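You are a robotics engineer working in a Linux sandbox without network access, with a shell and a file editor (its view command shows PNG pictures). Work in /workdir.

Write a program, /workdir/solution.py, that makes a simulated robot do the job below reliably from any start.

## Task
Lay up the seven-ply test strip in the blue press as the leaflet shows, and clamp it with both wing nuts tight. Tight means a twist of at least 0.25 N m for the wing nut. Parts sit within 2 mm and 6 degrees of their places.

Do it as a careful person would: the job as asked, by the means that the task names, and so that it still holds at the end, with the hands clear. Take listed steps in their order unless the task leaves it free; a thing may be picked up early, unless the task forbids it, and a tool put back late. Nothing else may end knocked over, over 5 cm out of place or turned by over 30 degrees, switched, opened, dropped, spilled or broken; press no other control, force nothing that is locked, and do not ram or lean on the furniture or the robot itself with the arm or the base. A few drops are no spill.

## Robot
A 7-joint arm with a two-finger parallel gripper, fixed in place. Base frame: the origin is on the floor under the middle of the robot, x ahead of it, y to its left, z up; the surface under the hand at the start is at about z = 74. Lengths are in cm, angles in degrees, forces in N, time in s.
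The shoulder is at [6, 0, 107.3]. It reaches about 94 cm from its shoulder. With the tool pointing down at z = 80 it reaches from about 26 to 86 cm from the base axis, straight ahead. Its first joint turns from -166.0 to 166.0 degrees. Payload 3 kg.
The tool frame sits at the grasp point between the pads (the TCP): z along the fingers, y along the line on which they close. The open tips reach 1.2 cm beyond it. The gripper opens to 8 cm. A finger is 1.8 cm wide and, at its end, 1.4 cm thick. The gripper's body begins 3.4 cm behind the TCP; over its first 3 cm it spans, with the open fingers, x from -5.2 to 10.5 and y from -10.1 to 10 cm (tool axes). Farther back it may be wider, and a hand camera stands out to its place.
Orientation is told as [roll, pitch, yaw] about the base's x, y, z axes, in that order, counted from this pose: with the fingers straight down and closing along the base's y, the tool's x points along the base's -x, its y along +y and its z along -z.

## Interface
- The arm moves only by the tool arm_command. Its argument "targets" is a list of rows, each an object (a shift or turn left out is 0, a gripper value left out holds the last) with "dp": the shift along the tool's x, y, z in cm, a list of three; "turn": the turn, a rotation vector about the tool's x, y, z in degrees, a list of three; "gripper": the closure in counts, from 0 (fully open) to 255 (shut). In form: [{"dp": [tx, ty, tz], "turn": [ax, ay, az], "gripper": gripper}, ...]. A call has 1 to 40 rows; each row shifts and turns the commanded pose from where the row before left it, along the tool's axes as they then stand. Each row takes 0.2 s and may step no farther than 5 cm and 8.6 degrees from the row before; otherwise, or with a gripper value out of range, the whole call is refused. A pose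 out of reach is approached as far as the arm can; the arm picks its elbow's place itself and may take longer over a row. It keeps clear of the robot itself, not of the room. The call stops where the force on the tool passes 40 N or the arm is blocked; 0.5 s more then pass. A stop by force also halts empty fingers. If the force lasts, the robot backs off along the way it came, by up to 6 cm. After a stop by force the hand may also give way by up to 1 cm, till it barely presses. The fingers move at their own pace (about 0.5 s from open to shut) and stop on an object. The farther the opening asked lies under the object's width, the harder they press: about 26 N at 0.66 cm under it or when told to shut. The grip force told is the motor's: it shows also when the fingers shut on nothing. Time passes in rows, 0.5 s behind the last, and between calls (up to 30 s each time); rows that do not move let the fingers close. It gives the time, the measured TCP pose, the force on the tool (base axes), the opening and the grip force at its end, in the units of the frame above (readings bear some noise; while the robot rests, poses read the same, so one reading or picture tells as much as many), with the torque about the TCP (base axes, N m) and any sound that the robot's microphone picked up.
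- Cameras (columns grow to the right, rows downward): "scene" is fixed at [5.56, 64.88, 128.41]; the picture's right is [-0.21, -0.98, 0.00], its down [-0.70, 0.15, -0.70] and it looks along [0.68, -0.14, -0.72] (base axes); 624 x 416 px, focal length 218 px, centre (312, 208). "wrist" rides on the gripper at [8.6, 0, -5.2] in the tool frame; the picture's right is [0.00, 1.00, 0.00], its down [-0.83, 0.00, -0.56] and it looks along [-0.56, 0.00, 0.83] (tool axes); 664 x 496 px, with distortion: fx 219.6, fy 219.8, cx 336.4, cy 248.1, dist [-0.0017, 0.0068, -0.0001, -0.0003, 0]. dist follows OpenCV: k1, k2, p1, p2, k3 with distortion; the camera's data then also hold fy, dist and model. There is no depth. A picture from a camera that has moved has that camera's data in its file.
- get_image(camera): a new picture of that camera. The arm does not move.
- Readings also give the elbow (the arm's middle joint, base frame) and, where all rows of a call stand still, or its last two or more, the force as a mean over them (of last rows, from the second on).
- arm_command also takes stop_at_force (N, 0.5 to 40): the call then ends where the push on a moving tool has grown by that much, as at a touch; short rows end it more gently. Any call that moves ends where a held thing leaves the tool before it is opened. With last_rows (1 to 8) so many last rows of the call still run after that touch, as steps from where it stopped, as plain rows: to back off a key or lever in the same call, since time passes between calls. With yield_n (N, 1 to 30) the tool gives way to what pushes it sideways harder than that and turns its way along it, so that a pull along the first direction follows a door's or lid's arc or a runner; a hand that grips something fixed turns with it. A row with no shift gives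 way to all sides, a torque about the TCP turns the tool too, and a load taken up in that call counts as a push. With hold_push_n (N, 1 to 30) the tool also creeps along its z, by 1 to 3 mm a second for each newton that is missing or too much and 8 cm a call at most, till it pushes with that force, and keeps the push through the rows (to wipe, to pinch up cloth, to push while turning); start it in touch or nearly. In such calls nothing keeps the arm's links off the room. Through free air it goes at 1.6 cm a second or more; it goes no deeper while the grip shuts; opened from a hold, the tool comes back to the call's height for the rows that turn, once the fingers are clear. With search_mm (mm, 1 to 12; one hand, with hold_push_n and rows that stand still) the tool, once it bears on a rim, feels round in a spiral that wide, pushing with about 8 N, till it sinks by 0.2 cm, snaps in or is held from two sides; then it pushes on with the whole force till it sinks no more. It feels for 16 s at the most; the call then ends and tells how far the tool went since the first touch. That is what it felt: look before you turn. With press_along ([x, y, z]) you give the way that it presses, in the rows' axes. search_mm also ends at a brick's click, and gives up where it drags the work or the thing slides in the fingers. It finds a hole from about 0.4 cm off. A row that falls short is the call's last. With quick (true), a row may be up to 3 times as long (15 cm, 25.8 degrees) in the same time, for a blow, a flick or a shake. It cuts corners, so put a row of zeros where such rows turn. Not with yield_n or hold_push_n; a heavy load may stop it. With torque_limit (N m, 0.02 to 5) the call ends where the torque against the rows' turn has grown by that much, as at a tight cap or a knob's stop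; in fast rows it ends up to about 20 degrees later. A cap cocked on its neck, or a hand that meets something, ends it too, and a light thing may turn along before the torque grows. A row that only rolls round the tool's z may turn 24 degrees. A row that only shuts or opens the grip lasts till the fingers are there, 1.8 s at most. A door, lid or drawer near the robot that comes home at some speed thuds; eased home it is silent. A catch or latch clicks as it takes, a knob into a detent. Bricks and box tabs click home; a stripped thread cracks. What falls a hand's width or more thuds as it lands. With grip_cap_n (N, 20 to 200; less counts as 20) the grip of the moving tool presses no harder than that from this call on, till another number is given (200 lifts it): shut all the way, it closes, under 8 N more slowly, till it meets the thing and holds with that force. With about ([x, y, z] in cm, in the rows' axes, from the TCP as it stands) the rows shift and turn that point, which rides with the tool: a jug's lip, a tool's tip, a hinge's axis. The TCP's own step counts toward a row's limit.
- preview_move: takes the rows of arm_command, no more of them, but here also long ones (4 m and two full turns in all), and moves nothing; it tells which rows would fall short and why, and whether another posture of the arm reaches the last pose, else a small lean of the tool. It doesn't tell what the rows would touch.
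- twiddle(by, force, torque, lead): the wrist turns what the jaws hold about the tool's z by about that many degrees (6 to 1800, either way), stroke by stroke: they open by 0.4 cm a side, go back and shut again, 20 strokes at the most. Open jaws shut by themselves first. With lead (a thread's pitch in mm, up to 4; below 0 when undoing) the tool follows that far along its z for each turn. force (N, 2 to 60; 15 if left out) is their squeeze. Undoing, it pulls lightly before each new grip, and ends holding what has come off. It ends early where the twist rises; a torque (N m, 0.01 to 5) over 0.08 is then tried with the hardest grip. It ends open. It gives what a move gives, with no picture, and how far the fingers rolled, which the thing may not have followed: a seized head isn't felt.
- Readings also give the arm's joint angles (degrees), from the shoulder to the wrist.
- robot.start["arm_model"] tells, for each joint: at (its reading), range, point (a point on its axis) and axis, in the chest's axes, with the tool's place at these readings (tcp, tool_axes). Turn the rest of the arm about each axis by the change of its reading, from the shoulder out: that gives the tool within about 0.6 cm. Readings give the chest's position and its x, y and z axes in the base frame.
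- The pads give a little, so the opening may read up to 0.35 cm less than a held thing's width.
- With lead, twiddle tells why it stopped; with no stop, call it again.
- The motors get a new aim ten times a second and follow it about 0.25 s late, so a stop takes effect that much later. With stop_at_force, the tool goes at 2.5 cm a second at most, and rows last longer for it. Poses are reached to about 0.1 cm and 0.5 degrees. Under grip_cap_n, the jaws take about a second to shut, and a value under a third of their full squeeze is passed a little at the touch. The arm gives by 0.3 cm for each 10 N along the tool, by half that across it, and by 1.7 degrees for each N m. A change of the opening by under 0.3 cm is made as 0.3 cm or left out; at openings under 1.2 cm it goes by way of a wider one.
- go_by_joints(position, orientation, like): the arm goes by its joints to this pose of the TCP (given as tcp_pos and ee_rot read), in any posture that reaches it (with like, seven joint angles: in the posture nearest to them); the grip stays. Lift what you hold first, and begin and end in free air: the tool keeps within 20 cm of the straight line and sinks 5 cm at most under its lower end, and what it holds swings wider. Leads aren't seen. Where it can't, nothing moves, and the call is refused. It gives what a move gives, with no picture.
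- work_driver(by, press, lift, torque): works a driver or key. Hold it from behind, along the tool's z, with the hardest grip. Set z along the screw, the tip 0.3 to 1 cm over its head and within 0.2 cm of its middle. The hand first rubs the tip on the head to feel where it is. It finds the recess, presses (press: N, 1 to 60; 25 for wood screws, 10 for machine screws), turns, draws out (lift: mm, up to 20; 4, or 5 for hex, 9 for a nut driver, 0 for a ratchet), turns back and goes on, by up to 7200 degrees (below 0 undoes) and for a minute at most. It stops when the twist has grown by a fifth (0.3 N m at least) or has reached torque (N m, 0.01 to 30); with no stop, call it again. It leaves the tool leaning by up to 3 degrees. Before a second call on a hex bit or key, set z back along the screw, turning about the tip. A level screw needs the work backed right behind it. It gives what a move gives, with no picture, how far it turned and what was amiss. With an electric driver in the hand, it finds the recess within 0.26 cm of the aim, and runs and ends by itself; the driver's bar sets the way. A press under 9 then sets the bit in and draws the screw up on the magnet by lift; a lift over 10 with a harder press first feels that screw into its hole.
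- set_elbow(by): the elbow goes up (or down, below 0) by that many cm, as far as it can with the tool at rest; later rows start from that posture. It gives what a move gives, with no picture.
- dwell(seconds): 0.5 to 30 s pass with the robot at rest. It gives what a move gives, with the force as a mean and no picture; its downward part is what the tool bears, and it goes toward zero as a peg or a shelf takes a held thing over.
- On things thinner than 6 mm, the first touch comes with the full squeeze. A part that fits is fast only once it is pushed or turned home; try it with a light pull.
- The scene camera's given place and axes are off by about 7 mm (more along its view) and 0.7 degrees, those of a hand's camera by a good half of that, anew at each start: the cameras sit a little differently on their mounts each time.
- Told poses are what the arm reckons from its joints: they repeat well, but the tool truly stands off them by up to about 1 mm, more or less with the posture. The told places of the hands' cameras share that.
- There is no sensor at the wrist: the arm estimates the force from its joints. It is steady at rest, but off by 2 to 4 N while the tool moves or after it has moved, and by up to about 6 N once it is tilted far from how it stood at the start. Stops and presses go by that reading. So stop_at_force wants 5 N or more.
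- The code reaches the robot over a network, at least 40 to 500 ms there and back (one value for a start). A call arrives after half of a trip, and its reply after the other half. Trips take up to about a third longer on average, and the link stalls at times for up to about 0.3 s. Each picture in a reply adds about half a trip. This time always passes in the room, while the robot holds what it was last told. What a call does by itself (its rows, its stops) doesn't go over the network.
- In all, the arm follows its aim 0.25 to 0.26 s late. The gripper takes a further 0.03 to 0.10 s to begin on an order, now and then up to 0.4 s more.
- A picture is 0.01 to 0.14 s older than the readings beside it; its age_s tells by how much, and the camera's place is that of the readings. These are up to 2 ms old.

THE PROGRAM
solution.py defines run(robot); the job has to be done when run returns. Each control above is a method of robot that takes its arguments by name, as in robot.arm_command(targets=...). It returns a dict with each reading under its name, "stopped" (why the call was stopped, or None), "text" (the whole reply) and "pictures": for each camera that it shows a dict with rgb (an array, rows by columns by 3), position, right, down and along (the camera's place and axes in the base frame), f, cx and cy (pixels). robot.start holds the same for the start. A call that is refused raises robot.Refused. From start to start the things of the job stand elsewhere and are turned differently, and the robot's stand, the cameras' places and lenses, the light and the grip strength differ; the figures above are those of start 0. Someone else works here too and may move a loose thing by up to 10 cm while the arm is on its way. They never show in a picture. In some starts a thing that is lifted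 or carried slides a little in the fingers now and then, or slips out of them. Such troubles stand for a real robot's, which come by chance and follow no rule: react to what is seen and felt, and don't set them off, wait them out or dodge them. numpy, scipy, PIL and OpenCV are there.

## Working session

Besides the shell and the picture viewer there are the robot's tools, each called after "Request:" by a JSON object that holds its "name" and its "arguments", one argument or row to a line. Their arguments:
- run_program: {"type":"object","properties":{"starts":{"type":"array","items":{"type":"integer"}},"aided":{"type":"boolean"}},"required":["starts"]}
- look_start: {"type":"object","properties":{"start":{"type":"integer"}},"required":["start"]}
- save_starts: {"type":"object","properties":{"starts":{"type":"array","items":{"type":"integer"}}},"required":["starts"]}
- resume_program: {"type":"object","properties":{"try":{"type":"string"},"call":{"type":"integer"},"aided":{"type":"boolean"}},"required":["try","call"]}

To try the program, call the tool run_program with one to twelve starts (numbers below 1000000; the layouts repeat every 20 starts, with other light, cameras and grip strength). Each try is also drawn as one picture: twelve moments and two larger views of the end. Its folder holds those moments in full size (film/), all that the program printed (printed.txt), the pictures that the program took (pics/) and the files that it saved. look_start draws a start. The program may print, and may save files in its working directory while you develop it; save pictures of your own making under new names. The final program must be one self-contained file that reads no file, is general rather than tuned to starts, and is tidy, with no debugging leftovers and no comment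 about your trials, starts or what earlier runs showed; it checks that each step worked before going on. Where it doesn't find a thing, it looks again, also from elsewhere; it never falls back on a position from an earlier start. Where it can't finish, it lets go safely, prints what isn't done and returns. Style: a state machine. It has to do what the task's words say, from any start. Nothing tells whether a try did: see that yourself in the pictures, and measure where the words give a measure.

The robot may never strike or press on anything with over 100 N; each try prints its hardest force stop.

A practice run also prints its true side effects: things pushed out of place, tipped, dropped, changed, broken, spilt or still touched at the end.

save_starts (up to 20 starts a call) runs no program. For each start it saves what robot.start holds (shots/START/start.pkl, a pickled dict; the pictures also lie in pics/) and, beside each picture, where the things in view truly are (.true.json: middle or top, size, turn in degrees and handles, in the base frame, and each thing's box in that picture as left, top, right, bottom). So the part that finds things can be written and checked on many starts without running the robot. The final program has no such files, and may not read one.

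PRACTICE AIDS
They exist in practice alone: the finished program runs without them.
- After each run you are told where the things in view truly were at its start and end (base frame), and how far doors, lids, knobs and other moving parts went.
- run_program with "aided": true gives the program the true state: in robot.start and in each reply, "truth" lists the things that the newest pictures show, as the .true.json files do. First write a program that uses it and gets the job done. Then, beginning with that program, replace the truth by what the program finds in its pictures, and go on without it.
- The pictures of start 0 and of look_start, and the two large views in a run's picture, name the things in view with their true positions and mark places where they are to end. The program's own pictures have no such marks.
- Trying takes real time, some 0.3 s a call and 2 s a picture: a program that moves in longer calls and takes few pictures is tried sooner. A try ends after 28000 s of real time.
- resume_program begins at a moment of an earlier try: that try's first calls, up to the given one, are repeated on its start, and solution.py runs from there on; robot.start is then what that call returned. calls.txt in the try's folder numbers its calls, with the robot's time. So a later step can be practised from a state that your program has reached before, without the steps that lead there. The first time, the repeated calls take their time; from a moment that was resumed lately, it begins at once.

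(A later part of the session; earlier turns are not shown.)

```bash
cd /workdir && cat src/b_vision.py
```

```text
# ---------------------------------------------------------------- seeing

ON_BENCH = np.array([1.0, 1.0, 0.03, 0.1, 0.1, 5.0])
ANYHOW = np.array([1.0, 1.0, 0.4, 3.0, 2.0, 5.0])
FALLEN = np.array([2.0, 2.0, 2.0, 20.0, 12.0, 12.0])
IN_HAND = np.array([0.4, 0.06, 0.2, 0.4, 3.0, 0.5])
MOUNT = np.array([0.25, 0.25, 0.25, 0.3, 0.3, 0.3])


def finger_corners(opening, side):
    """The pad and the shank of one finger, in the tool frame."""
    pad = [(x, y, z) for x in (-0.9, 0.9) for y, z in ((0, 1.2), (1.4, 1.2), (0, -0.9), (1.6, -0.9))]
    shank = [(x, y, z) for x in (-1.05, 1.05) for y, z in ((0.1, -0.7), (1.6, -0.7), (0.3, -3.5), (3.0, -3.5))]
    return [(np.array(part) + (0, opening / 2, 0)) * (1, side, 1) for part in (pad, shank)]


class Eye:
    """What is learnt about the wrist camera: its true seat on the mount and its colour cast."""

    def __init__(self):
        self.seat = np.eye(4)
        self.grey = np.array([np.log(105), 0.05, 0.1])

    def balance(self, views):
        """Take the commonest dull colour on the bench as grey."""
        spots = np.vstack([circle(180) * radius + (0, 0, TABLE) for radius in range(50, 86, 2)])
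        tints = np.vstack([view.sample(view.logs, view.project(spots))[view.sees(spots)] for view in views])
        grey = self.grey
        for width in (2, 1.5, 1, 1, 1):
            weights = np.exp(-0.5 * (((tints - grey) / (0.25, 0.04, 0.05) / width) ** 2).sum(1))
            grey = weights @ tints / weights.sum()
        self.grey[1:] = grey[1:]

    def likeness(self, logs, kind, tint=None):
        tint = self.grey + kind.tint if tint is None else tint
        distance = ((logs - tint.astype(np.float32)) / np.float32(kind.spread)) ** 2
        return 1 / (1 + distance.sum(-1) ** 3)


class View:
    """One picture of the wrist camera, with the hand's own outline masked out."""

    def __init__(self, eye, shot, tool, opening):
        self.eye, self.tool = eye, tool
        self.lens = shot['f'], shot.get('fy', shot['f']), shot['cx'] - 0.5, shot['cy'] - 0.5
        self.distortion = shot.get('dist', np.zeros(5))
        self.told = shift(*shot['position'])
        axes = np.array([shot['right'], shot['down'], shot['along']], float).T
        self.told[:3, :3] = Rotation.from_matrix(axes).as_matrix()
        self.rgb = cv2.GaussianBlur(np.asarray(shot['rgb'], np.float32), (0, 0), 0.6)
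        red, green, blue = np.moveaxis(np.log(self.rgb + 4), 2, 0)
        self.logs = np.dstack([green, red - green, green - blue])
        self.logs[self.rgb[..., 1] > 245, 1:] = eye.grey[1:]
        hidden = np.zeros(green.shape, np.uint8)
        hidden[int(0.86 * len(hidden)):] = 1
        for part in finger_corners(opening, 1) + finger_corners(opening, -1):
            cv2.fillConvexPoly(hidden, cv2.convexHull(self.project(apply(tool, part)).astype(np.int32)), 1)
        self.clear = 1 - cv2.dilate(hidden, np.ones((15, 15), np.uint8)).astype(np.float32)
        self.clear[:3] = self.clear[:, :3] = self.clear[:, -3:] = 0

    @property
    def pose(self):
        return self.told @ self.eye.seat

    def project(self, points):
        pose = self.pose
        local = (points - pose[:3, 3]) @ pose[:3, :3]
        x, y = np.moveaxis(local[..., :2] / np.maximum(local[..., 2:], 0.01), -1, 0)
        k1, k2, p1, p2 = self.distortion[:4]
        square = np.minimum(x * x + y * y, 5)
        gain = 1 + k1 * square + k2 * square * square
        fx, fy, cx, cy = self.lens
        far = square >= 5
        return np.stack([cx + fx * (x * gain + ~far * 2 * p1 * x * y + p2 * (square + 2 * x * x * ~far)),
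                         cy + fy * (y * gain + ~far * 2 * p2 * x * y + p1 * (square + 2 * y * y * ~far))], -1)

    @staticmethod
    def sample(image, pixels, how=cv2.INTER_LINEAR):
        grid = np.clip(pixels, -50, 2000).astype(np.float32).reshape(len(pixels), -1, 2)
        return cv2.remap(image, grid, None, how).reshape(pixels.shape[:-1] + image.shape[2:])

    def sees(self, points):
        return self.sample(self.clear, self.project(points)) > 0.99

    def tint_of(self, thing):
        """The colour that the thing's top face has in this light."""
        rim, normals, sides = outline(thing.kind)
        points = apply(thing.pose, (rim - 0.5 * normals)[sides < 4])
        points = points[self.sees(points)]
        return np.median(self.sample(self.logs, self.project(points)), 0) if len(points) > 3 else None

    def plan(self, middle, span, step, height):
        """The picture redrawn as a plan of one level: tints, visibility and each cell's place."""
        line = np.arange(-round(span / step), round(span / step) + 1) * step
        places = np.dstack(np.meshgrid(middle[0] + line, middle[1] + line) + (np.full((len(line),) * 2, height),))
        pixels = self.project(places)
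        return self.sample(self.logs, pixels), self.sample(self.clear, pixels) > 0.99, places

    def edges(self, thing, reach):
        """Search across the thing's outline: model points, image normals, offsets and sides."""
        rim, normals, sides = outline(thing.kind)
        camera = apply(inv(thing.pose), self.pose[:3, 3])
        facing = ((camera - rim) * normals).sum(1)
        wall = facing * thing.kind.size[2] * self.lens[0] / ((camera - rim) ** 2).sum(1)
        usable = (wall < 0.7) | ((wall > reach + 2.5) & (thing.kind is not PRESS))
        usable &= norm(camera - rim, axis=1) < 60
        feet = (wall >= 0.7) & (sides < 4) & thing.held
        rim = np.vstack([rim[usable], rim[feet] * (1, 1, -1) - (0, 0, thing.kind.size[2])])
        normals, sides = np.vstack([normals[usable], normals[feet]]), np.r_[sides[usable], sides[feet]]
        if not len(rim):
            return None
        pixels = self.project(apply(thing.pose, rim))
        along = self.project(apply(thing.pose, rim + 0.02 * np.cross((0, 0, 1), normals))) - pixels
        along /= norm(along, axis=1, keepdims=True) + 1e-9
        across = along[:, ::-1] * (1, -1)
        across *= np.sign(((self.project(apply(thing.pose, rim + 0.02 * normals)) - pixels) * across).sum(1))[:, None]
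        steps = np.arange(-reach - 1, reach + 1.01, 0.5)
        lines = pixels[:, None] + across[:, None] * steps[:, None]
        visible = self.sample(self.clear, lines).min(1) > 0.99
        profile = sum(self.sample(self.rgb, lines + k * along[:, None], cv2.INTER_CUBIC) for k in (-1, 0, 1)) / 3
        slope = norm(profile[:, 2:] - profile[:, :-2], axis=2)
        before, peak, after = slope[:, :-2], slope[:, 1:-1], slope[:, 2:]
        inside = self.eye.likeness(self.sample(self.logs, lines[:, 2:-2] - 2.5 * across[:, None]), thing.kind, thing.tint)
        merit = (peak >= before) * (peak >= after) * (peak > 4) * np.sqrt(peak) * inside
        merit = merit * np.exp(-0.5 * (steps[2:-2] / reach) ** 2)
        best = np.arange(len(rim)), merit.argmax(1)
        bend = np.minimum(before[best] - 2 * peak[best] + after[best], -1e-6)
        offsets = steps[2:-2][best[1]] + np.clip(0.25 * (before[best] - after[best]) / bend, -0.5, 0.5)
        offsets[merit[best] < 0.25] = 99
        return rim[visible], across[visible], offsets[visible], sides[visible]


def refine(things, views, freedom, reaches=(8, 6, 4, 3, 2, 2), calibrate=False):
    """Fit the things' outlines to the pictures; a score is the share of outline that is confirmed."""
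    eye = views[0].eye
    starts = [thing.pose for thing in things] + [np.eye(4)]
    stiffness = np.r_[np.tile(freedom, len(things)), MOUNT] ** -2.0
    for reach in reaches:
        slopes, offsets, owners = [np.zeros((0, len(stiffness)))], [[]], [np.zeros((0, 2))]
        for view, (k, thing) in product(views, enumerate(things)):
            found = view.edges(thing, reach)
            if found is None or not len(found[0]):
                continue
            rim, across, offset, sides = found
            points = apply(thing.pose, rim)
            pull = np.stack([((view.project(points + step) - view.project(points)) * across).sum(1) * 100
                             for step in np.eye(3) / 100], 1)
            slope = np.zeros((len(rim), len(stiffness)))
            own = pull @ thing.pose[:3, :3]
            slope[:, 6 * k:6 * k + 6] = np.c_[own, np.radians(np.cross(rim, own))]
            if calibrate:
                own = -pull @ view.pose[:3, :3]
                slope[:, -6:] = np.c_[own, np.radians(np.cross(apply(inv(view.pose), points), own))]
            slopes.append(slope)
            offsets.append(offset)
            owners.append(np.c_[np.full(len(rim), k), sides])
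        slopes, offsets, owners = np.vstack(slopes), np.concatenate(offsets), np.vstack(owners)
        poses = [thing.pose for thing in things] + [eye.seat if calibrate else np.eye(4)]
        moved = np.concatenate([twist_of(inv(start) @ pose) for start, pose in zip(starts, poses)])
        step = np.zeros(len(stiffness))
        for scale in (reach, reach / 2, reach / 3):
            weights = (offsets < 50) / (1 + ((offsets - slopes @ step) / scale) ** 2) ** 2
            step = np.linalg.solve(slopes.T @ (slopes * weights[:, None]) + np.diag(stiffness),
                                   slopes.T @ (weights * offsets) - moved * stiffness)
        for k, thing in enumerate(things):
            thing.pose = thing.pose @ pose_of(step[6 * k:6 * k + 6])
        if calibrate:
            eye.seat = eye.seat @ pose_of(step[-6:])
    confirmed = abs(offsets - slopes @ step) < 1.2
    for k, thing in enumerate(things):
        sides = [confirmed[(owners == (k, side)).all(1)] for side in range(5)]
        shares = [side.mean() for side in sides if len(side) >= 3]
        thing.score = float(np.mean(shares)) if len(shares) >= 3 - thing.held else 0.0
        thing.weakest = min((side.mean() for side in sides[:4] if len(side) >= 8), default=thing.score)
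        thing.dbg = [(len(s), round(float(s.mean()), 2) if len(s) else 0) for s in sides]  #D


def slid(image, x, y):
    """The image read at an offset of whole cells."""
    return cv2.warpAffine(image, np.float32([[1, 0, -round(x)], [0, 1, -round(y)]]), image.shape[::-1],
                          flags=cv2.INTER_NEAREST)


def contrast(one, other):
    return np.minimum(cv2.transform(cv2.absdiff(one, other), np.float32([[3.0, 3.0, 3.0]])), 1)


def peaks(scores, least, gap):
    """The cells where the score is highest within the gap, best first."""
    rows, columns = np.nonzero((scores > least) & (scores >= cv2.dilate(scores, np.ones((gap, gap), np.uint8))))
    return sorted(zip(rows, columns), key=lambda cell: -scores[cell])[:14]


def spot_blocks(view, wanted, middle, span, least=0.33):
    """Rough poses of rectangular things, by their colour and their four sides; wanted are (kind, top) pairs."""
    step, plane = 0.25, TABLE + 2.0
    logs, seen, places = view.plan(middle, span, step, plane)
    camera, size = view.pose[:3, 3], seen.shape
    likeness = {kind: np.where(seen, view.eye.likeness(logs, kind), np.float32(0.5)) for kind, _ in wanted}
    best = [(kind, (camera[2] - plane) / (camera[2] - TABLE - top), np.zeros(size, np.float32), np.zeros(size))
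            for kind, top in wanted]
    for angle in range(0, 180, 3):
        spin = cv2.getRotationMatrix2D(((size[0] - 1) / 2,) * 2, angle, 1)
        tints = cv2.warpAffine(logs, spin, size)
        known = cv2.erode(cv2.warpAffine(seen.astype(np.uint8), spin, size), np.ones((5, 5), np.uint8)) > 0
        steps = [np.where(known, contrast(np.roll(tints, 2, axis), np.roll(tints, -1, axis)), np.float32(0.35))
                 for axis in (0, 1)]
        for kind, scale, scores, angles in best:
            length, width = np.array(kind.size[:2]) * scale / step
            box = int(length / 2 - 1) * 2 + 1, int(width / 2 - 1) * 2 + 1
            long_side, end = cv2.blur(steps[0], (box[0], 1)), cv2.blur(steps[1], (1, box[1]))
            sides = [slid(long_side, 0, 0.5 + width / 2), slid(long_side, 0, 0.5 - width / 2),
                     slid(end, 0.5 + length / 2, 0), slid(end, 0.5 - length / 2, 0)]
            score = cv2.blur(cv2.warpAffine(likeness[kind], spin, size), box)
            score *= sum(sides) / 8 + np.minimum.reduce(sides) / 2
            score = cv2.warpAffine(score, spin, size, flags=cv2.INTER_LINEAR | cv2.WARP_INVERSE_MAP)
            angles[score > scores] = angle
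            np.maximum(scores, score, out=scores)
    return [Thing(kind, shift(*(camera + (places[cell] - camera) / scale)) @ turn(z=angles[cell]), scores[cell])
            for kind, scale, scores, angles in best for cell in peaks(scores, least, 25)]


def spot_washers(view, top, middle, span):
    """Rough poses of washers: grey rings that stand out from their ground and their hole."""
    step = 0.125
    logs, seen, places = view.plan(middle, span, step, TABLE + top)

    def ring(image, radius):
        return [np.roll(image, tuple(np.round(way[:2] * radius / step).astype(int)), (0, 1)) for way in circle(12)]

    face = ring(logs, 1.0)
    mean = sum(face) / len(face)
    scores = sum(ring(view.eye.likeness(logs, WASHER) * seen, 1.0)) / len(face)
    scores *= sum(contrast(mean, ground) for ground in ring(logs, 1.8)) / len(face)
    scores *= contrast(mean, cv2.blur(logs, (3, 3))) * (1 - sum(contrast(mean, part) for part in face) / len(face))
    return [Thing(WASHER, shift(*places[cell]), scores[cell]) for cell in peaks(scores, 0.15, 25)]


def spot_nuts(view, top, middle, span):
    """Rough places of wing nuts: patches of brass of about their size."""
    logs, seen, places = view.plan(middle, span, 0.25, TABLE + top)
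    brass = view.eye.likeness(logs, NUT) * seen
    scores = cv2.GaussianBlur(brass, (0, 0), 6) - cv2.GaussianBlur(brass, (0, 0), 16)
    return [Thing(NUT, shift(*places[cell]), scores[cell]) for cell in peaks(scores, 0.07, 17)]


def spot_leaflet(views, press):
    """The leaflet's foot: a long step from bench to paper behind the press."""
    half = LEAFLET.size[0] / 2
    foot = np.c_[np.linspace(1 - half, half - 1, 12), np.zeros((12, 2))]
    lean = np.radians(LEAFLET_SLOPE)
    rise = np.array([0, -np.cos(lean), np.sin(lean)])
    ends = np.array([(side * (half - 0.6), 0, 0) + rise * up for side in (-1, 1) for up in (2, 5, 8)])
    paper = np.vstack([foot + 0.7 * rise, ends])
    beyond = np.vstack([foot + (0, 0.7, 0), ends + np.sign(ends * (1, 0, 0)) * 1.4])
    places = np.array(list(product(np.arange(-22, 22.1), np.arange(-36, -6, 0.5), [-PRESS.top])))
    best = Thing(LEAFLET, None)
    maps = [view.eye.likeness(view.logs, LEAFLET) * view.clear for view in views]
    for angle in range(-24, 25, 2):
        inner, outer = (apply(press.pose, places[:, None] + apply(turn(z=angle), spots)) for spots in (paper, beyond))
        steps = [view.sample(like, view.project(inner)) * view.sample(view.clear - like, view.project(outer))
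                 for view, like in zip(views, maps)]
        scores = np.max(steps, 0).mean(1)
        if scores.max() > best.score:
            best = Thing(LEAFLET, press.pose @ shift(*places[scores.argmax()]) @ turn(z=angle), scores.max())
    return best


class NutFit:
    """Matches the silhouette of a wing nut with the brass seen round a place."""

    def __init__(self, views, place):
        self.solids = solids(NUT)
        self.patches = []
        for view in views:
            radius = 4.3 * view.lens[0] / norm(view.pose[:3, 3] - place)
            grid = np.array(list(product(np.linspace(-radius, radius, 49), repeat=2)))
            pixels = grid[norm(grid, axis=1) < radius] + view.project(place)
            pixels = pixels[view.sample(view.clear, pixels) > 0.99]
            if len(pixels) > 700:
                brass = view.sample(self.brass(view), pixels)
                self.patches.append((view, pixels, brass, max(radius / 24, 1.6)))

    @staticmethod
    def brass(view):
        tint = view.logs - view.eye.grey
        return np.clip((tint[..., 2] - 0.5 * np.maximum(tint[..., 1] - 0.25, 0) - 0.3) / 0.36, 0, 1).astype(np.float32)

    def drawn(self, pose):
        for view, pixels, brass, blur in self.patches:
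            outside = np.inf
            for solid in self.solids:
                hull = cv2.convexHull(view.project(apply(pose, solid)).astype(np.float32))[:, 0]
                normals = (np.roll(hull, -1, 0) - hull)[:, ::-1] * (1, -1)
                normals /= norm(normals, axis=1, keepdims=True) + 1e-9
                outside = np.minimum(outside, (normals @ pixels.T - (normals * hull).sum(1)[:, None]).max(0))
            yield np.clip(0.5 - outside / (2 * blur), 0, 1), brass

    def misfit(self, pose):
        return np.concatenate([model - brass for model, brass in self.drawn(pose)])

    def improve(self, start, freedom, rounds=8):
        """The nut near the start that fits best; its score is the overlap of model and brass."""
        if not self.patches:
            return Thing(NUT, start)
        pose, stiffness = start, np.asarray(freedom, float) ** -2.0
        nudges = np.array([0.03, 0.03, 0.03, 1.0, 1.0, 1.0])
        for _ in range(rounds):
            misfit = self.misfit(pose)
            slopes = np.stack([self.misfit(pose @ pose_of(nudge)) - misfit for nudge in np.diag(nudges)], 1) / nudges
            step = np.linalg.solve(slopes.T @ slopes + np.diag(stiffness),
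                                   -slopes.T @ misfit - stiffness * twist_of(inv(start) @ pose))
            pose = pose @ pose_of(step)
        model, brass = np.hstack(list(self.drawn(pose)))
        return Thing(NUT, pose, np.minimum(model, brass).sum() / (np.maximum(model, brass).sum() + 1e-6))


def fit_nut(views, place):
    """The pose of a wing nut that lies or stands near the place."""
    fit = NutFit(views, place)
    if not fit.patches:
        return Thing(NUT, shift(*place))
    starts = [shift(*place) @ turn(z=yaw) @ turn(x=lying) @ shift(z=-1.25)
              for yaw in range(0, 360, 20) for lying in (0, 90) if lying or yaw < 180]
    starts.sort(key=lambda start: norm(fit.misfit(start)))
    rough = max((fit.improve(start, (1, 0.3, 1, 5, 10, 5), 4) for start in starts[:4]), key=lambda nut: nut.score)
    return fit.improve(rough.pose, (1, 1, 1, 10, 10, 15))


def remeasure(thing, views, freedom, reaches=(8, 6, 4, 3, 2, 2)):
    """The thing as the pictures show it near its known pose."""
    if thing.kind is NUT:
        return NutFit(views, thing.middle).improve(thing.pose, freedom)
    fitted = copy(thing)
    refine([fitted], views, freedom, reaches)
    return fitted


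def fit_held(part, view):
    """The pose of a part in the hand, which may have slid or pivoted between the pads."""
    if part.kind is NUT:
        return remeasure(part, [view], (0.1, 0.1, 0.1, 5, 5, 5))
    part.held, part.tint = True, view.tint_of(part)
    held, fits = inv(view.tool) @ part.pose, [remeasure(part, [view], IN_HAND, (4, 3, 2, 2))]
    for x, z, pitch in ((0, 0, 0), (0.7, 0, 0), (-0.7, 0, 0), (0, 0.5, 0), (0, 0, 8), (0, 0, -8), (0, 0, 18), (0, 0, -18)):
        if fits[-1].score > 0.88:
            break
        part.pose = view.tool @ shift(x, 0, z) @ turn(y=pitch) @ held
        fits.append(remeasure(part, [view], IN_HAND, (14, 10, 6, 4, 3, 2)))
    return max(fits, key=lambda fit: fit.score + 0.06 * (fit is fits[0]))


def fit_fallen(rough, views):
    """The pose of a part that may lie at any slope."""
    pitch = 12 if rough.kind.size[0] > 10 else 24
    fits = [remeasure(Thing(rough.kind, rough.pose @ turn(*slope, 0)), views, FALLEN, (12, 9, 6, 4, 3, 2))
            for slope in ((0, 0), (28, 0), (-28, 0), (0, pitch), (0, -pitch))]
    return remeasure(max(fits, key=lambda fit: fit.score + fit.weakest), views, FALLEN)
```

```bash
cd /workdir && cat src/d_bench.py src/e_plan.py; cat dv.py; ls runs | tail -12; ls runs/016*
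```

```text
# ---------------------------------------------------------------- the bench as it is known

class Bench:
    """The press, the leaflet, the parts that wait or are laid, and the racks under them."""

    def __init__(self, shoulder):
        self.shoulder = shoulder
        self.press = self.leaflet = None
        self.waiting, self.laid, self.homes, self.racks = [], [], [], []

    def furnish(self):
        """Note where each part was found, and the racks that the plies and the washers lie on."""
        self.homes = [Thing(thing.kind, thing.pose) for thing in self.waiting if thing.kind is not NUT]
        raised = [home for home in self.homes if home.pose[2, 3] > TABLE + 1.5]
        for kinds in ((FACE, CORE), (BAND,)):
            plies = [home for home in raised if home.kind in kinds]
            if plies:
                middle, (length, width), angle = cv2.minAreaRect(self.footprint(plies))
                self.racks.append(post(shift(*middle, TABLE + 0.8) @ turn(z=angle), length + 1.2, width + 1.2))
                self.racks += [post(level(ply.pose, TABLE + 1.7), ply.kind.size[0] + 1.6, 3.3) for ply in plies]
        washers = [home.middle for home in raised if home.kind is WASHER]
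        for middle in washers:
            block = shift(*middle[:2], TABLE + 1.55) @ turn(z=heading(washers[0] - washers[-1]))
            self.racks.append(post(block, 1.6 if len(washers) > 1 else 4.8, 4.8))

    @staticmethod
    def footprint(things):
        return np.vstack([apply(thing.pose, outline(thing.kind)[0]) for thing in things])[:, :2].astype(np.float32)

    def obstacles(self, without=None):
        boxes = list(self.racks)
        if self.press:
            press = self.press.pose
            boxes.append(post(press, *PRESS.size[:2]))
            for x, y in product((-1, 1), repeat=2):
                boxes += [post(press @ shift(x * along, y * 3.08), 1.4, 0.85, GUIDE_TOP) for along in (3.5, 9.8)]
                boxes.append(post(press @ shift(x * 16.9, y * 3.5), 1.3, 1.3, 0.4))
            for x in (-1, 1):
                boxes.append(post(press @ shift(x * 10.98), 0.8, 2.7, GUIDE_TOP))
                boxes.append(post(press @ shift(x * STUD_X), 1.1, 1.1, STUD_TOP))
        if self.leaflet:
            width, height, _ = LEAFLET.size
            face = self.leaflet.pose @ turn(x=-LEAFLET_SLOPE)
            boxes.append((face @ shift(0, -height / 2, -8), (width / 2 + 0.5, height / 2, 8.3)))
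        for thing in self.waiting + self.laid:
            if thing is without:
                continue
            if thing.kind is NUT:
                boxes.append((thing.pose @ shift(z=1.3), np.array(NUT.size) / 2))
            else:
                boxes.append(post(thing.pose, *thing.kind.size[:2]))
        return Obstacles(boxes)

    def from_studs(self, place):
        """The level distance of a place from the line between the studs."""
        x, y, _ = apply(inv(self.press.pose), place)
        return np.hypot(max(abs(x) - STUD_X, 0), y)

    def in_press(self, thing):
        points = apply(inv(self.press.pose) @ thing.pose, np.vstack(solids(thing.kind)))
        return bool(((abs(points[:, 0]) < 16.3) & (abs(points[:, 1]) < 4.2)).any())

    def free_places(self, without):
        """Places on the bare bench among the racks, away from the press, the roomiest first."""
        hull = cv2.convexHull(self.footprint([home for home in self.homes if home.kind is not WASHER] + [self.press]))
        places = apply(self.press.pose, lattice(np.arange(-40, 41, 2), np.arange(0, 33, 2), [-PRESS.top]))
        places = places[[cv2.pointPolygonTest(hull, tuple(place[:2]), True) > 2.0 and self.from_studs(place) > 10
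                         for place in places]]
        rooms = self.obstacles(without).distances(places + (0, 0, 0.5), 9.0)
        radii = norm(places[:, :2] - self.shoulder[:2], axis=1)
        chosen = []
        for k in np.argsort(0.4 * np.maximum(abs(radii - 52) - 16, 0) - rooms):
            if rooms[k] > 3.5 and all(norm(places[k] - other) > 3.5 for other in chosen):
                chosen.append(places[k])
        return chosen[:12]

    def on_leaflet(self, view, thing):
        """Whether the line of sight to the thing ends on the leaflet, which shows the parts too."""
        if not self.leaflet:
            return False
        face = inv(self.leaflet.pose @ turn(x=-LEAFLET_SLOPE))
        camera, place = apply(face, view.pose[:3, 3]), apply(face, thing.pose[:3, 3])
        crossing = camera + (place - camera) * camera[2] / (camera[2] - place[2] + 1e-9)
        return place[2] < 0.5 and abs(crossing[0]) < LEAFLET.size[0] / 2 + 0.5 and crossing[1] < 0.5

    def known(self, thing, fallen):
        """Whether a find is one of the things already noted."""
        near = 1.5 if fallen else thing.kind.size[1] * 0.8
        return any(other.kind is thing.kind and norm((other.middle - thing.middle) * (1, 1, 0.7)) < near
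                   for other in self.waiting + self.laid)

    def glimpse(self, views, kinds, middle, fallen):
        """Rough finds of these kinds, best first; fallen things may lie at any height."""
        wanted = [(kind, top) for kind in kinds
                  for top in (min(kind.top, kind.size[2]) + np.arange(0, 8.1, 1.6) if fallen else [kind.top])]
        blocks = [pair for pair in wanted if pair[0] in BLOCKS]
        rough = []
        for view in views:
            area = (view.tool[:2, 3], 38) if middle is None else (middle, 24)
            seen = spot_blocks(view, blocks, *area, 0.2 if fallen else 0.33) if blocks else []
            for kind, top in wanted:
                if kind not in BLOCKS:
                    seen += (spot_nuts if kind is NUT else spot_washers)(view, top, *area)
            rough += [thing for thing in seen if not self.on_leaflet(view, thing)
                      and 18 < apart(thing.pose, shift(*self.shoulder)) < 95]
        return sorted(rough, key=lambda thing: -thing.score)

    def spot(self, views, kinds, middle=None, fallen=False):
        """The things of these kinds that the pictures show and that are not yet known, best first."""
        rough, found = self.glimpse(views, kinds, middle, fallen), []
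        for kind in kinds:
            distinct, gap = [], 1.5 if fallen else min(kind.size[0] * 0.7, 4.5)
            for thing in rough:
                if (thing.kind is kind and not self.known(thing, fallen)
                        and all(norm(thing.pose[:3, 3] - other.pose[:3, 3]) > gap for other in distinct)):
                    distinct.append(thing)
            for guess in distinct[:8 if fallen else kind.count + 2]:
                place = guess.pose[:3, 3]
                if kind is NUT:
                    nearest = sorted(views, key=lambda view: norm(view.pose[:3, 3] - place))
                    thing = fit_nut([view for view in nearest if view.sees(place[None])[0]][:3], place)
                    thing.score -= max(0, abs(thing.middle[2] - TABLE - 1.4) - (9 if fallen else 1.5))
                elif fallen:
                    thing = fit_fallen(guess, views)
                    thing.score = (3 * thing.score + thing.weakest) / 4
                else:
                    thing = remeasure(guess, views, ON_BENCH * (1, 1, 10, 1, 1, 1))
                    thing.score = (thing.score + guess.score) / 2
                thing.astray = fallen
                log('spot', kind.name, '%.2f %.2f' % (guess.score, thing.score), twist_of(thing.pose))  #D
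                if thing.score > (0.5 if kind in (PRESS, BOARD) else 0.62) and thing.middle[2] > TABLE - 0.2:
                    found.append(thing)
        return sorted(found, key=lambda thing: -thing.score)

    def note(self, found):
        """Add what is new among the finds to the things that wait."""
        for thing in found:
            count = sum(other.kind is thing.kind for other in self.waiting + self.laid)
            if (count < thing.kind.count and not self.known(thing, thing.astray)
                    and (thing.astray or self.from_studs(thing.middle) > 4.5)):
                self.waiting.append(thing)

    def bears_washer(self, board):
        return any((abs(apply(inv(board.pose), thing.middle)[:2]) < (13, 1.5)).all()
                   for thing in self.waiting if thing.kind is WASHER)

    def missing(self):
        known = [thing.kind for thing in self.waiting + self.laid]
        return [kind for kind in (FACE, CORE, BAND, PLATE, BEAM, WASHER, NUT) if known.count(kind) < kind.count]


# ---------------------------------------------------------------- planning grips and ways

Step = namedtuple('Step', 'name kind x base')
# hold: the tool's pose in the part's frame.  width: what the shut fingers should then span.
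Grip = namedtuple('Grip', 'hold opening width')
LEANS = (0, -8, 8, -16, 16, -24, 24, -32, 32, 40, 48)


def recipe():
    """The leaflet's steps: each part's place along the press and the height that it rests on."""
    steps, base = [], 0.0
    for ply, kind in enumerate((FACE, BAND, CORE, BAND, CORE, BAND, FACE, PLATE, BEAM, WASHER, NUT), 1):
        places = {BAND: (7.06, 0.06, -7.06), WASHER: (STUD_X, -STUD_X), NUT: (STUD_X, -STUD_X)}.get(kind, (0.0,))
        for number, x in enumerate(places, 1):
            name = kind.name + (' %d' % number) * (len(places) > 1) + (' of ply %d' % ply) * (ply <= 7)
            steps.append(Step(name, kind, x, base))
        base += kind.size[2]
    return steps


def edge_grips(part):
    """Ways to take a flat part by its edges, each with its cost."""
    kind = part.kind
    length, width, thickness = kind.size
    offsets = {BAND: (0, 0.8, -0.8, 1.6, -1.6, 2.4, -2.4), WASHER: (0,),
               BEAM: (-4.6, -5.6, -3, -1.5, 0, 1.5, 5, -8, 8)}.get(kind, (-1.3, 0, 1.3, 5.6, 6.6, -5.6, 7.6, -7, 3.5, -3.5))
    depths = {PLATE: (0.85,), BEAM: (1.9, 1.1)}.get(kind, (thickness + 0.55, thickness + 0.2, thickness - 0.08))
    ways = [(0, yaw, width) for yaw in range(0, 360, 20 if kind is WASHER else 180)]
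    ways += [(2, yaw, length) for yaw in (90, 270) if kind is BAND]
    for (cost, yaw, span), pitch, roll in product(ways, LEANS[:-1], (0, -6, 6, -12, 12)):
        lean = tool_turn(roll, pitch)
        reach = tip_depth(lean) - span / 2 * abs(np.tan(np.radians(roll)))
        for (rank, offset), (shallow, depth), spare in product(enumerate(offsets), enumerate(depths), (1.4, 0.7)):
            if span + spare <= 8 and (span == width or abs(offset) < 2):
                yield (cost + 0.5 * rank + 1.2 * shallow + (spare < 1) + 0.1 * abs(pitch) + 0.5 * abs(roll),
                       Grip(turn(z=yaw) @ shift(offset, 0, reach - depth) @ lean, span + spare, span))


def nut_grips(nut):
    """Ways to take a wing nut: by its wing tips, by its hub or by one wing."""
    if tilt(nut.pose) < 20:
        for (cost, yaw, width), flip, pitch in product(((0, 90, NUT_SPAN), (1, 0, 2 * HUB_RADIUS)), (0, 180), LEANS[:7]):
            yield cost + 0.1 * abs(pitch), Grip(shift(z=1.6) @ tool_turn(0, pitch, yaw + flip), width + 1.4, width)
        return
    ways = [(0.0, (0, 0, 1.7), (1, 0, 0), NUT_SPAN, (0, 10, -10, 20, -20)),
            (0.5, (0, 0, 0.75), (0, 0, 1), 1.4, (0, 12, -12, 24, -24))]
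    ways += [(1.0, (side * 1.8, 0, 1.45), (0.67 * side, 0, -0.74), 1.4, (0, 10, -10)) for side in (1, -1)]
    for cost, centre, closing, width, skews in ways:
        x, y, z = apply(nut.pose, centre)
        for skew, flip, pitch, extra, spare in product(skews, (90, 270), LEANS, (0, 0.4), (1.5, 0.9)):
            lean = tool_turn(0, pitch, heading(nut.pose[:3, :3] @ closing) + flip + skew)
            tool = shift(x, y, max(z - 0.87 + extra, TABLE + 0.08) + tip_depth(lean)) @ lean
            yield (cost + 0.1 * abs(skew) + 0.02 * abs(pitch) + 3 * extra + (spare < 1),
                   Grip(inv(nut.pose) @ tool, width + spare, width))


def letting_go(kind, goal, held):
    """The tool's pose for opening: the part just over its goal, the fingertips clear of what it rests on."""
    tool = goal @ inv(held)
    sole = apply(goal, np.vstack(solids(kind)))[:, 2].min()
    return shift(z=0.1 + max(0.0, sole - tool[2, 3] + tip_depth(tool, kind.size[1]))) @ tool


class Planner:
    """Chooses grips, places to put things down and ways that keep the hand clear."""

    def __init__(self, arm, bench):
        self.arm, self.bench = arm, bench

    def seat(self, step):
        """The pose in which the step's part is to end."""
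        return self.bench.press.pose @ shift(step.x, 0, step.base + (0 if step.kind is NUT else step.kind.size[2]))

    def easiest(self, goals, part, grip, favourite=None):
        """The goal at which the hand has room and the arm is most at ease; None if there is none."""
        obstacles, options = self.bench.obstacles(part), []
        favourite = self.arm.joints[6] if favourite is None else favourite
        for goal in goals:
            tool = letting_go(part.kind, goal, inv(grip.hold))
            room = obstacles.room(tool, grip.width + 1.0, 0.45)
            joints = self.arm.posture(tool) if room > 0.12 else None
            if joints is not None:
                options.append(((abs(joints[6] - favourite) + abs(joints[4])) / 400 - min(room, 0.3), goal))
        return min(options, key=lambda option: option[0])[1] if options else None

    def seating(self, part, step, grip):
        """The pose in the press to which the part can be brought with this grip; else None."""
        fingers, closing = grip.hold[:3, 2], grip.hold[:3, 1]
        if part.kind is not step.kind or abs(closing[2]) > 0.13 or part.kind is NUT and fingers[2] > -0.985:
            return None
        flips = range(0, 360, 30 if part.kind in (WASHER, NUT) else 180)
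        return self.easiest([self.seat(step) @ turn(z=flip) for flip in flips], part, grip,
                            -185 if part.kind is NUT else None)

    @staticmethod
    def standing(grip):
        """The most nearly upright pose in which a nut so held can touch the bench; None if it would topple."""
        axis = np.cross(grip.hold[:3, 2], (0, 0, -1))
        for slant in range(0, 23, 2):
            pose = turn(*(slant * axis / (norm(axis) + 1e-9)))
            pose = shift(z=TABLE + HUB_RADIUS * np.sin(np.radians(slant))) @ pose
            if Obstacles().grip_room(pose @ grip.hold, grip.opening, grip.width) > 0.12:
                return pose
        return None

    def parking(self, part, grip):
        """A pose aside for the part: a nut on the bare bench, upright if it can be; others on a vacant rack place."""
        if part.kind is not NUT:
            others = self.bench.obstacles(part)
            homes = [home.pose for home in self.bench.homes if home.kind.size == part.kind.size
                     and others.gap(apply(shift(z=0.25) @ home.pose, solids(part.kind)[0])) > 0.05]
            flips = range(0, 360, 30 if part.kind is WASHER else 180)
            return self.easiest([home @ turn(z=flip) for home, flip in product(homes, flips)], part, grip)
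        pose = self.standing(grip)
        if pose is None:
            pose = shift(*-part.middle) @ part.pose
            pose = shift(z=TABLE - apply(pose, np.vstack(solids(NUT)))[:, 2].min()) @ pose
        for x, y, _ in self.bench.free_places(part):
            goal = self.easiest([shift(x, y) @ turn(z=yaw) @ pose for yaw in range(0, 360, 20)], part, grip, -45)
            if goal is not None:
                return goal
        return None

    def sequel(self, part, step, grip):
        """The cost of what follows a grip: nothing if the part can go straight to its seat."""
        if self.seating(part, step, grip) is not None:
            return 0
        pose = self.standing(grip) if part.kind is NUT else None
        return 11 if pose is None else 5 + tilt(pose) / 6

    def best_grip(self, part, step, spoilt=()):
        """The cheapest grip that has room and is unlike those that failed; None if there is none."""
        obstacles = self.bench.obstacles(part)
        best, least = None, np.inf
        floor = 5 * (part.kind is not step.kind or part.kind is NUT and tilt(part.pose) > 20)
        for cost, grip in sorted((nut_grips if part.kind is NUT else edge_grips)(part), key=lambda option: option[0]):
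            if cost + floor >= least:
                break
            tool = part.pose @ grip.hold
            room = obstacles.grip_room(tool, grip.opening, grip.width)
            cost += 6 * max(0.5 - room, 0) + 2 * sum(not differs(tool, other, 0.7, 7) for other in spoilt)
            joints = self.arm.posture(tool) if room > 0.05 and cost + floor < least else None
            if joints is not None:
                cost += abs(joints[6] + 45) / 600
                cost += self.sequel(part, step, grip) if cost + floor < least else np.inf
                if cost < least:
                    best, least = grip, cost
        log('grip', part.kind.name, round(least, 2), best and (twist_of(part.pose @ best.hold @ DOWN), best.opening))  #D
        return best

    def route(self, start, goal, obstacles, load, depth=3):
        """Postures between which the arm can go by its joints without touching anything."""
        arm = self.arm

        def room(tool):
            return min(obstacles.room(tool, arm.opening), obstacles.gap(apply(tool, load)))

        count = int(abs(goal - start).max() / 6 + abs(goal - start)[0] / 2) + 2
        path = [arm.forward(joints)[0] for joints in np.linspace(start, goal, count)]
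        ends = path[0], path[-1]
        lowest = min(end[2, 3] for end in ends)
        needed = min(1.2, min(map(room, ends)) - 0.15)
        sag = lowest - min(tool[2, 3] for tool in path)
        bow = norm(path[count // 2][:3, 3] - (ends[0] + ends[1])[:3, 3] / 2)
        if sag < 3 and bow < 17 and all(room(tool) > needed for tool in path[1:-1]):
            return [goal]
        middle = arm.forward((start + goal) / 2)[0]
        outward = middle[:2, 3] - arm.shoulder[:2]
        for inward, up in ((0, 0), (0, 3), (-5, 2), (5, 2), (10, 3), (16, 5), (24, 8)) if depth else ():
            via = hover(shift(*(-inward * outward / norm(outward))) @ middle, max(lowest, CRUISE) + up)
            joints = arm.solve(via)
            if joints is not None and room(via) > 3.5:
                return (self.route(start, joints, obstacles, load, depth - 1)
                        + self.route(joints, goal, obstacles, load, depth - 1))
        raise Trouble('there is no clear way')

import glob,json,pickle,sys,time,numpy as np,cv2
np.set_printoptions(precision=2,suppress=True,linewidth=170)
for _f in sorted(glob.glob('/workdir/src/[a-y]_*.py')): exec(compile(open(_f).read(),_f,'exec'))
log=print; STOP=STOP2=False
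def shot(path):
    c=json.load(open(path+'.json')); c['rgb']=cv2.imread(path+'.png')[:,:,::-1].copy(); return c
def oldview(eye,path,op=8.0):
    c=shot(path); T=shift(*c['position']); T[:3,:3]=np.array([c['right'],c['down'],c['along']]).T
    M=shift(8.63,0,-5.13); a=np.radians(34.2); M[:3,:3]=np.array([[0,1,0],[-np.cos(a),0,-np.sin(a)],[-np.sin(a),0,np.cos(a)]]).T
    return View(eye,c,T@inv(M),op)
def grid(ims,cols,name='v/m.png'):
    h=max(i.shape[0] for i in ims);w=max(i.shape[1] for i in ims)
    ims=[np.pad(i,((0,h-i.shape[0]+2),(0,w-i.shape[1]+2),(0,0))) for i in ims]
    while len(ims)%cols: ims.append(ims[0]*0)
    cv2.imwrite(name,np.vstack([np.hstack(ims[k:k+cols]) for k in range(0,len(ims),cols)]))
def draw(v,things,sc=1,crop=None,mask=True):
    im=v.rgb[:,:,::-1]*((0.6+0.4*v.clear[...,None]) if mask else 1); im=cv2.resize(np.clip(im,0,255).astype(np.uint8),None,fx=sc,fy=sc,interpolation=cv2.INTER_CUBIC)
    for t in things:
        if t.kind is NUT:
            for s in solids(NUT):
                cv2.polylines(im,[cv2.convexHull(np.round(((v.project(apply(t.pose,s))+.5)*sc-.5)*16).astype(np.int32))],True,(0,255,0),1,cv2.LINE_AA,4)
            continue
        P=outline(t.kind)[0] if t.kind is not LEAFLET else np.c_[np.linspace(-21,21,40),np.zeros((40,2))]
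        for p in (v.project(apply(t.pose,P))+.5)*sc-.5:
            if abs(p).max()<5000: cv2.circle(im,(int(round(p[0])),int(round(p[1]))),0 if sc<2 else 1,(0,255,0),-1)
    if crop is not None: im=im[int(crop[1]*sc):int(crop[3]*sc),int(crop[0]*sc):int(crop[2]*sc)]
    return im
import re,io
class Run:
    def __init__(s,name):
        s.dir=glob.glob('/workdir/runs/'+name)[0]; L=open(s.dir+'/log.txt').read().split('\n')
        V=[l.split(None,2)[1:] for l in L if l.startswith('   view')]; F=sorted(glob.glob(s.dir+'/pics/*wrist.png'))
        F=F[len(F)-len(V):]
        s.meta={int(v[0]):(f[:-4],np.vstack([np.reshape(json.loads(v[1].rsplit(' ',1)[0]),(3,4)),[0,0,0,1]]),float(v[1].rsplit(' ',1)[1])) for v,f in zip(V,F)}
        s.S=pickle.load(open(s.dir+'/states.pkl','rb')); s.eye=s.state(10**9)[1]['eye']
    def state(s,n,name=None):
        class U(pickle.Unpickler):
            def persistent_load(self,k): return globals()[k]
        return U(io.BytesIO([x for x in s.S if x[0]<=n and name in (None,x[1])][-1][3])).load()
    def job(s,n,name=None):
        d,a,nm=s.state(n,name)
        class R: start=pickle.load(open('/workdir/shots/0/start.pkl','rb')); Refused=KeyError
        j=Job(R); j.__dict__.update(d); j.arm.__dict__.update(a); j.planner.bench=j.bench; j.arm.eye=s.eye; return j
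    def view(s,n):
        f,T,op=s.meta[n]; T[:3,:3]=Rotation.from_matrix(T[:3,:3]).as_matrix(); return View(s.eye,shot(f),T,op)
    def show(s,ns,things=(),cols=3,sc=1,crop=None):
        ims=[]
        for n in ns:
            im=draw(s.view(n),things,sc,crop,False).copy(); cv2.putText(im,str(n),(4,18),0,.6,(0,255,0),2); ims.append(im)
        grid(ims,cols)
def pan(v,F,w,h,res=.04,gain=1.5,tick=1):
    gx,gy=np.meshgrid(np.arange(-w/2,w/2,res),np.arange(-h/2,h/2,res)); im=v.sample(v.rgb,v.project(apply(F,np.dstack([gx,gy,gx*0]))),cv2.INTER_CUBIC)
    im=np.clip(im*gain,0,255).astype(np.uint8)[:,:,::-1].copy()
    for x in range(-int(w/2),int(w/2)+1):
        for y in range(-int(h/2),int(h/2)+1):
            if x%tick==0 and y%tick==0: cv2.circle(im,(int(round((x+w/2)/res)),int(round((y+h/2)/res))),2 if x==0 or y==0 else 1,(0,255,0) if x%5==0 and y%5==0 else (0,0,255),-1)
    return im
011_start0
011_start1
011_start5
011_start6
012_start0
012_start1
012_start5
012_start6
013_start6
014_start6
015_start6
016_start6
calls.txt
film
film.png
log.txt
pics
printed.txt
solution.py
states.pkl
```

```bash
cd /workdir && head -5 runs/016_start6/calls.txt; tail -5 runs/016_start6/calls.txt; tail -42 runs/016_start6/log.txt | cut -c1-230; ls start0/pics; ls *.py
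```

```text
1 0.9 s arm_command
2 3.5 s go_by_joints
3 3.7 s get_image
4 5.7 s go_by_joints
5 5.9 s get_image
563 1060.2 s arm_command
564 1066.1 s arm_command
565 1067.6 s arm_command
566 1068.9 s arm_command
567 1069.1 s get_image
  stroke 180.10000000000002 -0.06 -0.08 False 7.26251026100212
   #542 arm t=989 p=[55.5, 27.22, 84.96] r=[0.0, -0.2, 135.1] F=[0.0, 2.3, 2.6] T=[-0.11, -0.35, 0.0] w=6.60 g=0  joints allow a turn about the tool's z of: [260.0, -140.0]
   #543 arm t=990 p=[55.51, 27.2, 84.95] r=[0.0, -0.2, 134.9] F=[0.5, 1.3, 3.1] T=[-0.02, -0.32, -0.01] w=5.30 g=38  mean force: [0.53, 1.5, 3.12] | joints allow a turn about the tool's z of: [260.0, -140.0]
  wings 5.3 -108.3 -160.72459528284418
   #544 arm t=996 p=[55.18, 27.51, 84.85] r=[0.0, 0.2, -45.1] F=[-8.8, 7.3, 0.4] T=[-0.25, -0.31, -0.07] w=5.30 g=38  joints allow a turn about the tool's z of: [80.0, -320.0]
   #545 arm t=997 p=[55.18, 27.51, 84.85] r=[0.0, 0.1, -45.2] F=[-1.7, 2.7, 0.6] T=[-0.26, -0.32, -0.12] w=6.60 g=0  mean force: [-1.62, 2.77, 0.66] | joints allow a turn about the tool's z of: [80.0, -320.0]
  stroke 180.0 -0.07 -0.12 False 7.187510261002117
   #546 arm t=1002 p=[55.48, 27.22, 84.93] r=[0.1, 0.0, 135.0] F=[-1.7, 2.7, 2.9] T=[-0.29, -0.07, 0.21] w=6.60 g=0  joints allow a turn about the tool's z of: [260.0, -140.0]
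   #547 arm t=1004 p=[55.51, 27.24, 84.93] r=[0.1, 0.0, 134.9] F=[-1.2, 1.7, 2.3] T=[-0.16, -0.05, 0.23] w=5.33 g=38  mean force: [-1.1, 2.09, 2.47] | joints allow a turn about the tool's z of: [260.0, -140.0]
  wings 5.33 -107.8 -160.92459153219806
   #548 arm t=1010 p=[55.23, 27.51, 84.83] r=[0.0, 0.0, -45.0] F=[-8.0, 8.1, 1.8] T=[-0.14, -0.4, 0.06] w=5.33 g=38  joints allow a turn about the tool's z of: [80.0, -320.0]
   #549 arm t=1011 p=[55.22, 27.51, 84.83] r=[0.0, 0.1, -45.1] F=[-0.5, 2.3, 2.4] T=[-0.26, -0.35, 0.02] w=6.62 g=0  mean force: [-0.6, 2.38, 2.32] | joints allow a turn about the tool's z of: [80.0, -320.0]
  stroke 179.90000000000003 0.06 0.02 False 7.11255192766879
   #550 arm t=1016 p=[55.46, 27.24, 84.97] r=[-0.2, 0.2, 135.2] F=[0.2, 1.7, 1.1] T=[-0.03, -0.14, 0.29] w=6.62 g=0  joints allow a turn about the tool's z of: [260.0, -140.0]
   #551 arm t=1018 p=[55.5, 27.2, 84.98] r=[-0.2, 0.2, 135.1] F=[-0.4, 1.9, 4.5] T=[-0.08, -0.15, 0.24] w=5.33 g=38  mean force: [0.14, 1.99, 3.64] | joints allow a turn about the tool's z of: [260.0, -140.0]
  wings 5.33 -107.9 -161.02458314206683
   #552 arm t=1023 p=[55.22, 27.51, 84.89] r=[-0.1, 0.4, -44.9] F=[-8.6, 5.8, 12.6] T=[-0.3, 0.09, 0.07] w=5.33 g=38  joints allow a turn about the tool's z of: [80.0, -320.0]
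   #553 arm t=1025 p=[55.22, 27.51, 84.88] r=[-0.1, 0.3, -45.0] F=[0.7, 3.4, 0.7] T=[-0.21, 0.06, 0.08] w=6.62 g=0  mean force: [0.73, 3.53, 0.98] | joints allow a turn about the tool's z of: [80.0, -320.0]
  stroke 179.89999999999998 0.07 0.08 False 7.037593594335462
   #554 arm t=1030 p=[55.64, 27.09, 84.12] r=[0.0, 0.4, 134.8] F=[-1.5, 5.9, 0.6] T=[-0.61, -0.16, 0.03] w=6.62 g=0  joints allow a turn about the tool's z of: [260.0, -140.0]
   #555 arm t=1031 p=[55.59, 27.12, 84.11] r=[0.0, 0.4, 134.9] F=[-1.8, 3.7, 3.1] T=[-0.3, -0.19, 0.13] w=5.33 g=38  mean force: [-1.95, 3.47, 3.12] | joints allow a turn about the tool's z of: [260.0, -140.0]
  wings 5.33 -107.1 -161.02457474009404
   #556 arm t=1037 p=[55.11, 27.58, 84.02] r=[0.0, 0.4, -44.6] F=[-6.4, 5.7, -7.3] T=[-0.13, -0.09, -0.09] w=5.33 g=38  joints allow a turn about the tool's z of: [80.0, -320.0]
   #557 arm t=1038 p=[55.11, 27.59, 84.03] r=[0.1, 0.4, -44.7] F=[-0.4, 3.4, 2.2] T=[-0.24, 0.01, -0.04] w=6.62 g=0  mean force: [-0.42, 3.27, 2.18] | joints allow a turn about the tool's z of: [80.0, -320.0]
  stroke 179.70000000000005 -0.09 -0.04 False 6.962718594335456
   #558 arm t=1043 p=[55.72, 27.17, 84.86] r=[0.2, 0.4, 135.4] F=[-0.8, 1.9, -0.7] T=[-0.15, -0.16, -0.08] w=6.62 g=0  joints allow a turn about the tool's z of: [260.0, -140.0]
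   #559 arm t=1045 p=[55.61, 27.11, 84.84] r=[0.4, 0.4, 135.2] F=[-2.7, 1.5, 0.9] T=[-0.28, 0.02, -0.13] w=5.33 g=38  mean force: [-2.29, 1.28, 1.01] | joints allow a turn about the tool's z of: [260.0, -140.0]
  wings 5.33 -107.6 -160.5245571206244
   #560 arm t=1052 p=[55.13, 27.59, 84.72] r=[0.1, 0.4, -44.6] F=[-8.7, 2.8, 7.7] T=[-0.13, -0.02, 0.04] w=5.33 g=38  joints allow a turn about the tool's z of: [80.0, -320.0]
   #561 arm t=1054 p=[55.13, 27.6, 84.72] r=[0.1, 0.4, -44.7] F=[0.5, 1.1, 0.2] T=[-0.07, 0.0, 0.04] w=6.62 g=0  mean force: [0.27, 1.1, 0.19] | joints allow a turn about the tool's z of: [80.0, -320.0]
  stroke 180.0 0.04 0.04 False 6.887718594335453
   #562 arm t=1059 p=[55.76, 27.17, 84.02] r=[-0.2, 0.2, 135.4] F=[-1.3, 1.3, 1.5] T=[0.04, -0.16, -0.15] w=6.62 g=0  joints allow a turn about the tool's z of: [260.0, -140.0]
   #563 arm t=1060 p=[55.64, 27.07, 83.96] r=[0.1, 0.1, 135.2] F=[-4.8, 1.4, 1.4] T=[-0.09, -0.28, -0.16] w=5.33 g=38  mean force: [-4.03, 1.19, 1.42] | joints allow a turn about the tool's z of: [260.0, -140.0]
  wings 5.33 -107.7 -160.92455330043958
   #564 arm t=1066 p=[55.04, 27.66, 83.89] r=[0.0, 0.2, -44.4] F=[-5.1, 8.1, -6.4] T=[0.06, -0.38, -0.08] w=5.33 g=38  joints allow a turn about the tool's z of: [80.0, -320.0]
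   #565 arm t=1068 p=[55.04, 27.67, 83.89] r=[0.1, 0.2, -44.4] F=[-1.2, 2.3, 0.6] T=[-0.2, -0.3, -0.1] w=6.62 g=0  mean force: [-1.18, 2.29, 0.65] | joints allow a turn about the tool's z of: [80.0, -320.0]
  stroke 179.79999999999995 -0.08 -0.1 False 6.812801927668787
   #566 arm t=1069 p=[55.37, 27.35, 87.96] r=[0.1, 0.2, -44.9] F=[-2.6, 3.5, 0.2] T=[-0.24, -0.51, -0.08] w=6.62 g=0  joints allow a turn about the tool's z of: [80.0, -320.0]
   #567 pic
   view 567 [-0.7083, 0.7059, -0.0012, 55.37, 0.7059, 0.7083, 0.0037, 27.35, 0.0035, 0.0017, -1.0, 87.96] 6.62
  run down [-0.01  0.01 -0.12  0.06  0.81 -0.72]
== choose [19 laid] after call 567 t=1069 cpu=20
000_scene.json
000_scene.png
000_wrist.json
000_wrist.png
base.py
build.py
cal0.py
cal1.py
col.py
dv.py
ed.py
ex1.py
ex2.py
ex3.py
ex4.py
ex5.py
fix5.py
me1.py
me2.py
me3.py
mont.py
mos.py
old_d_job.py
solution.py
t1.py
t2.py
t3.py
t4.py
tl.py
x1.py
```

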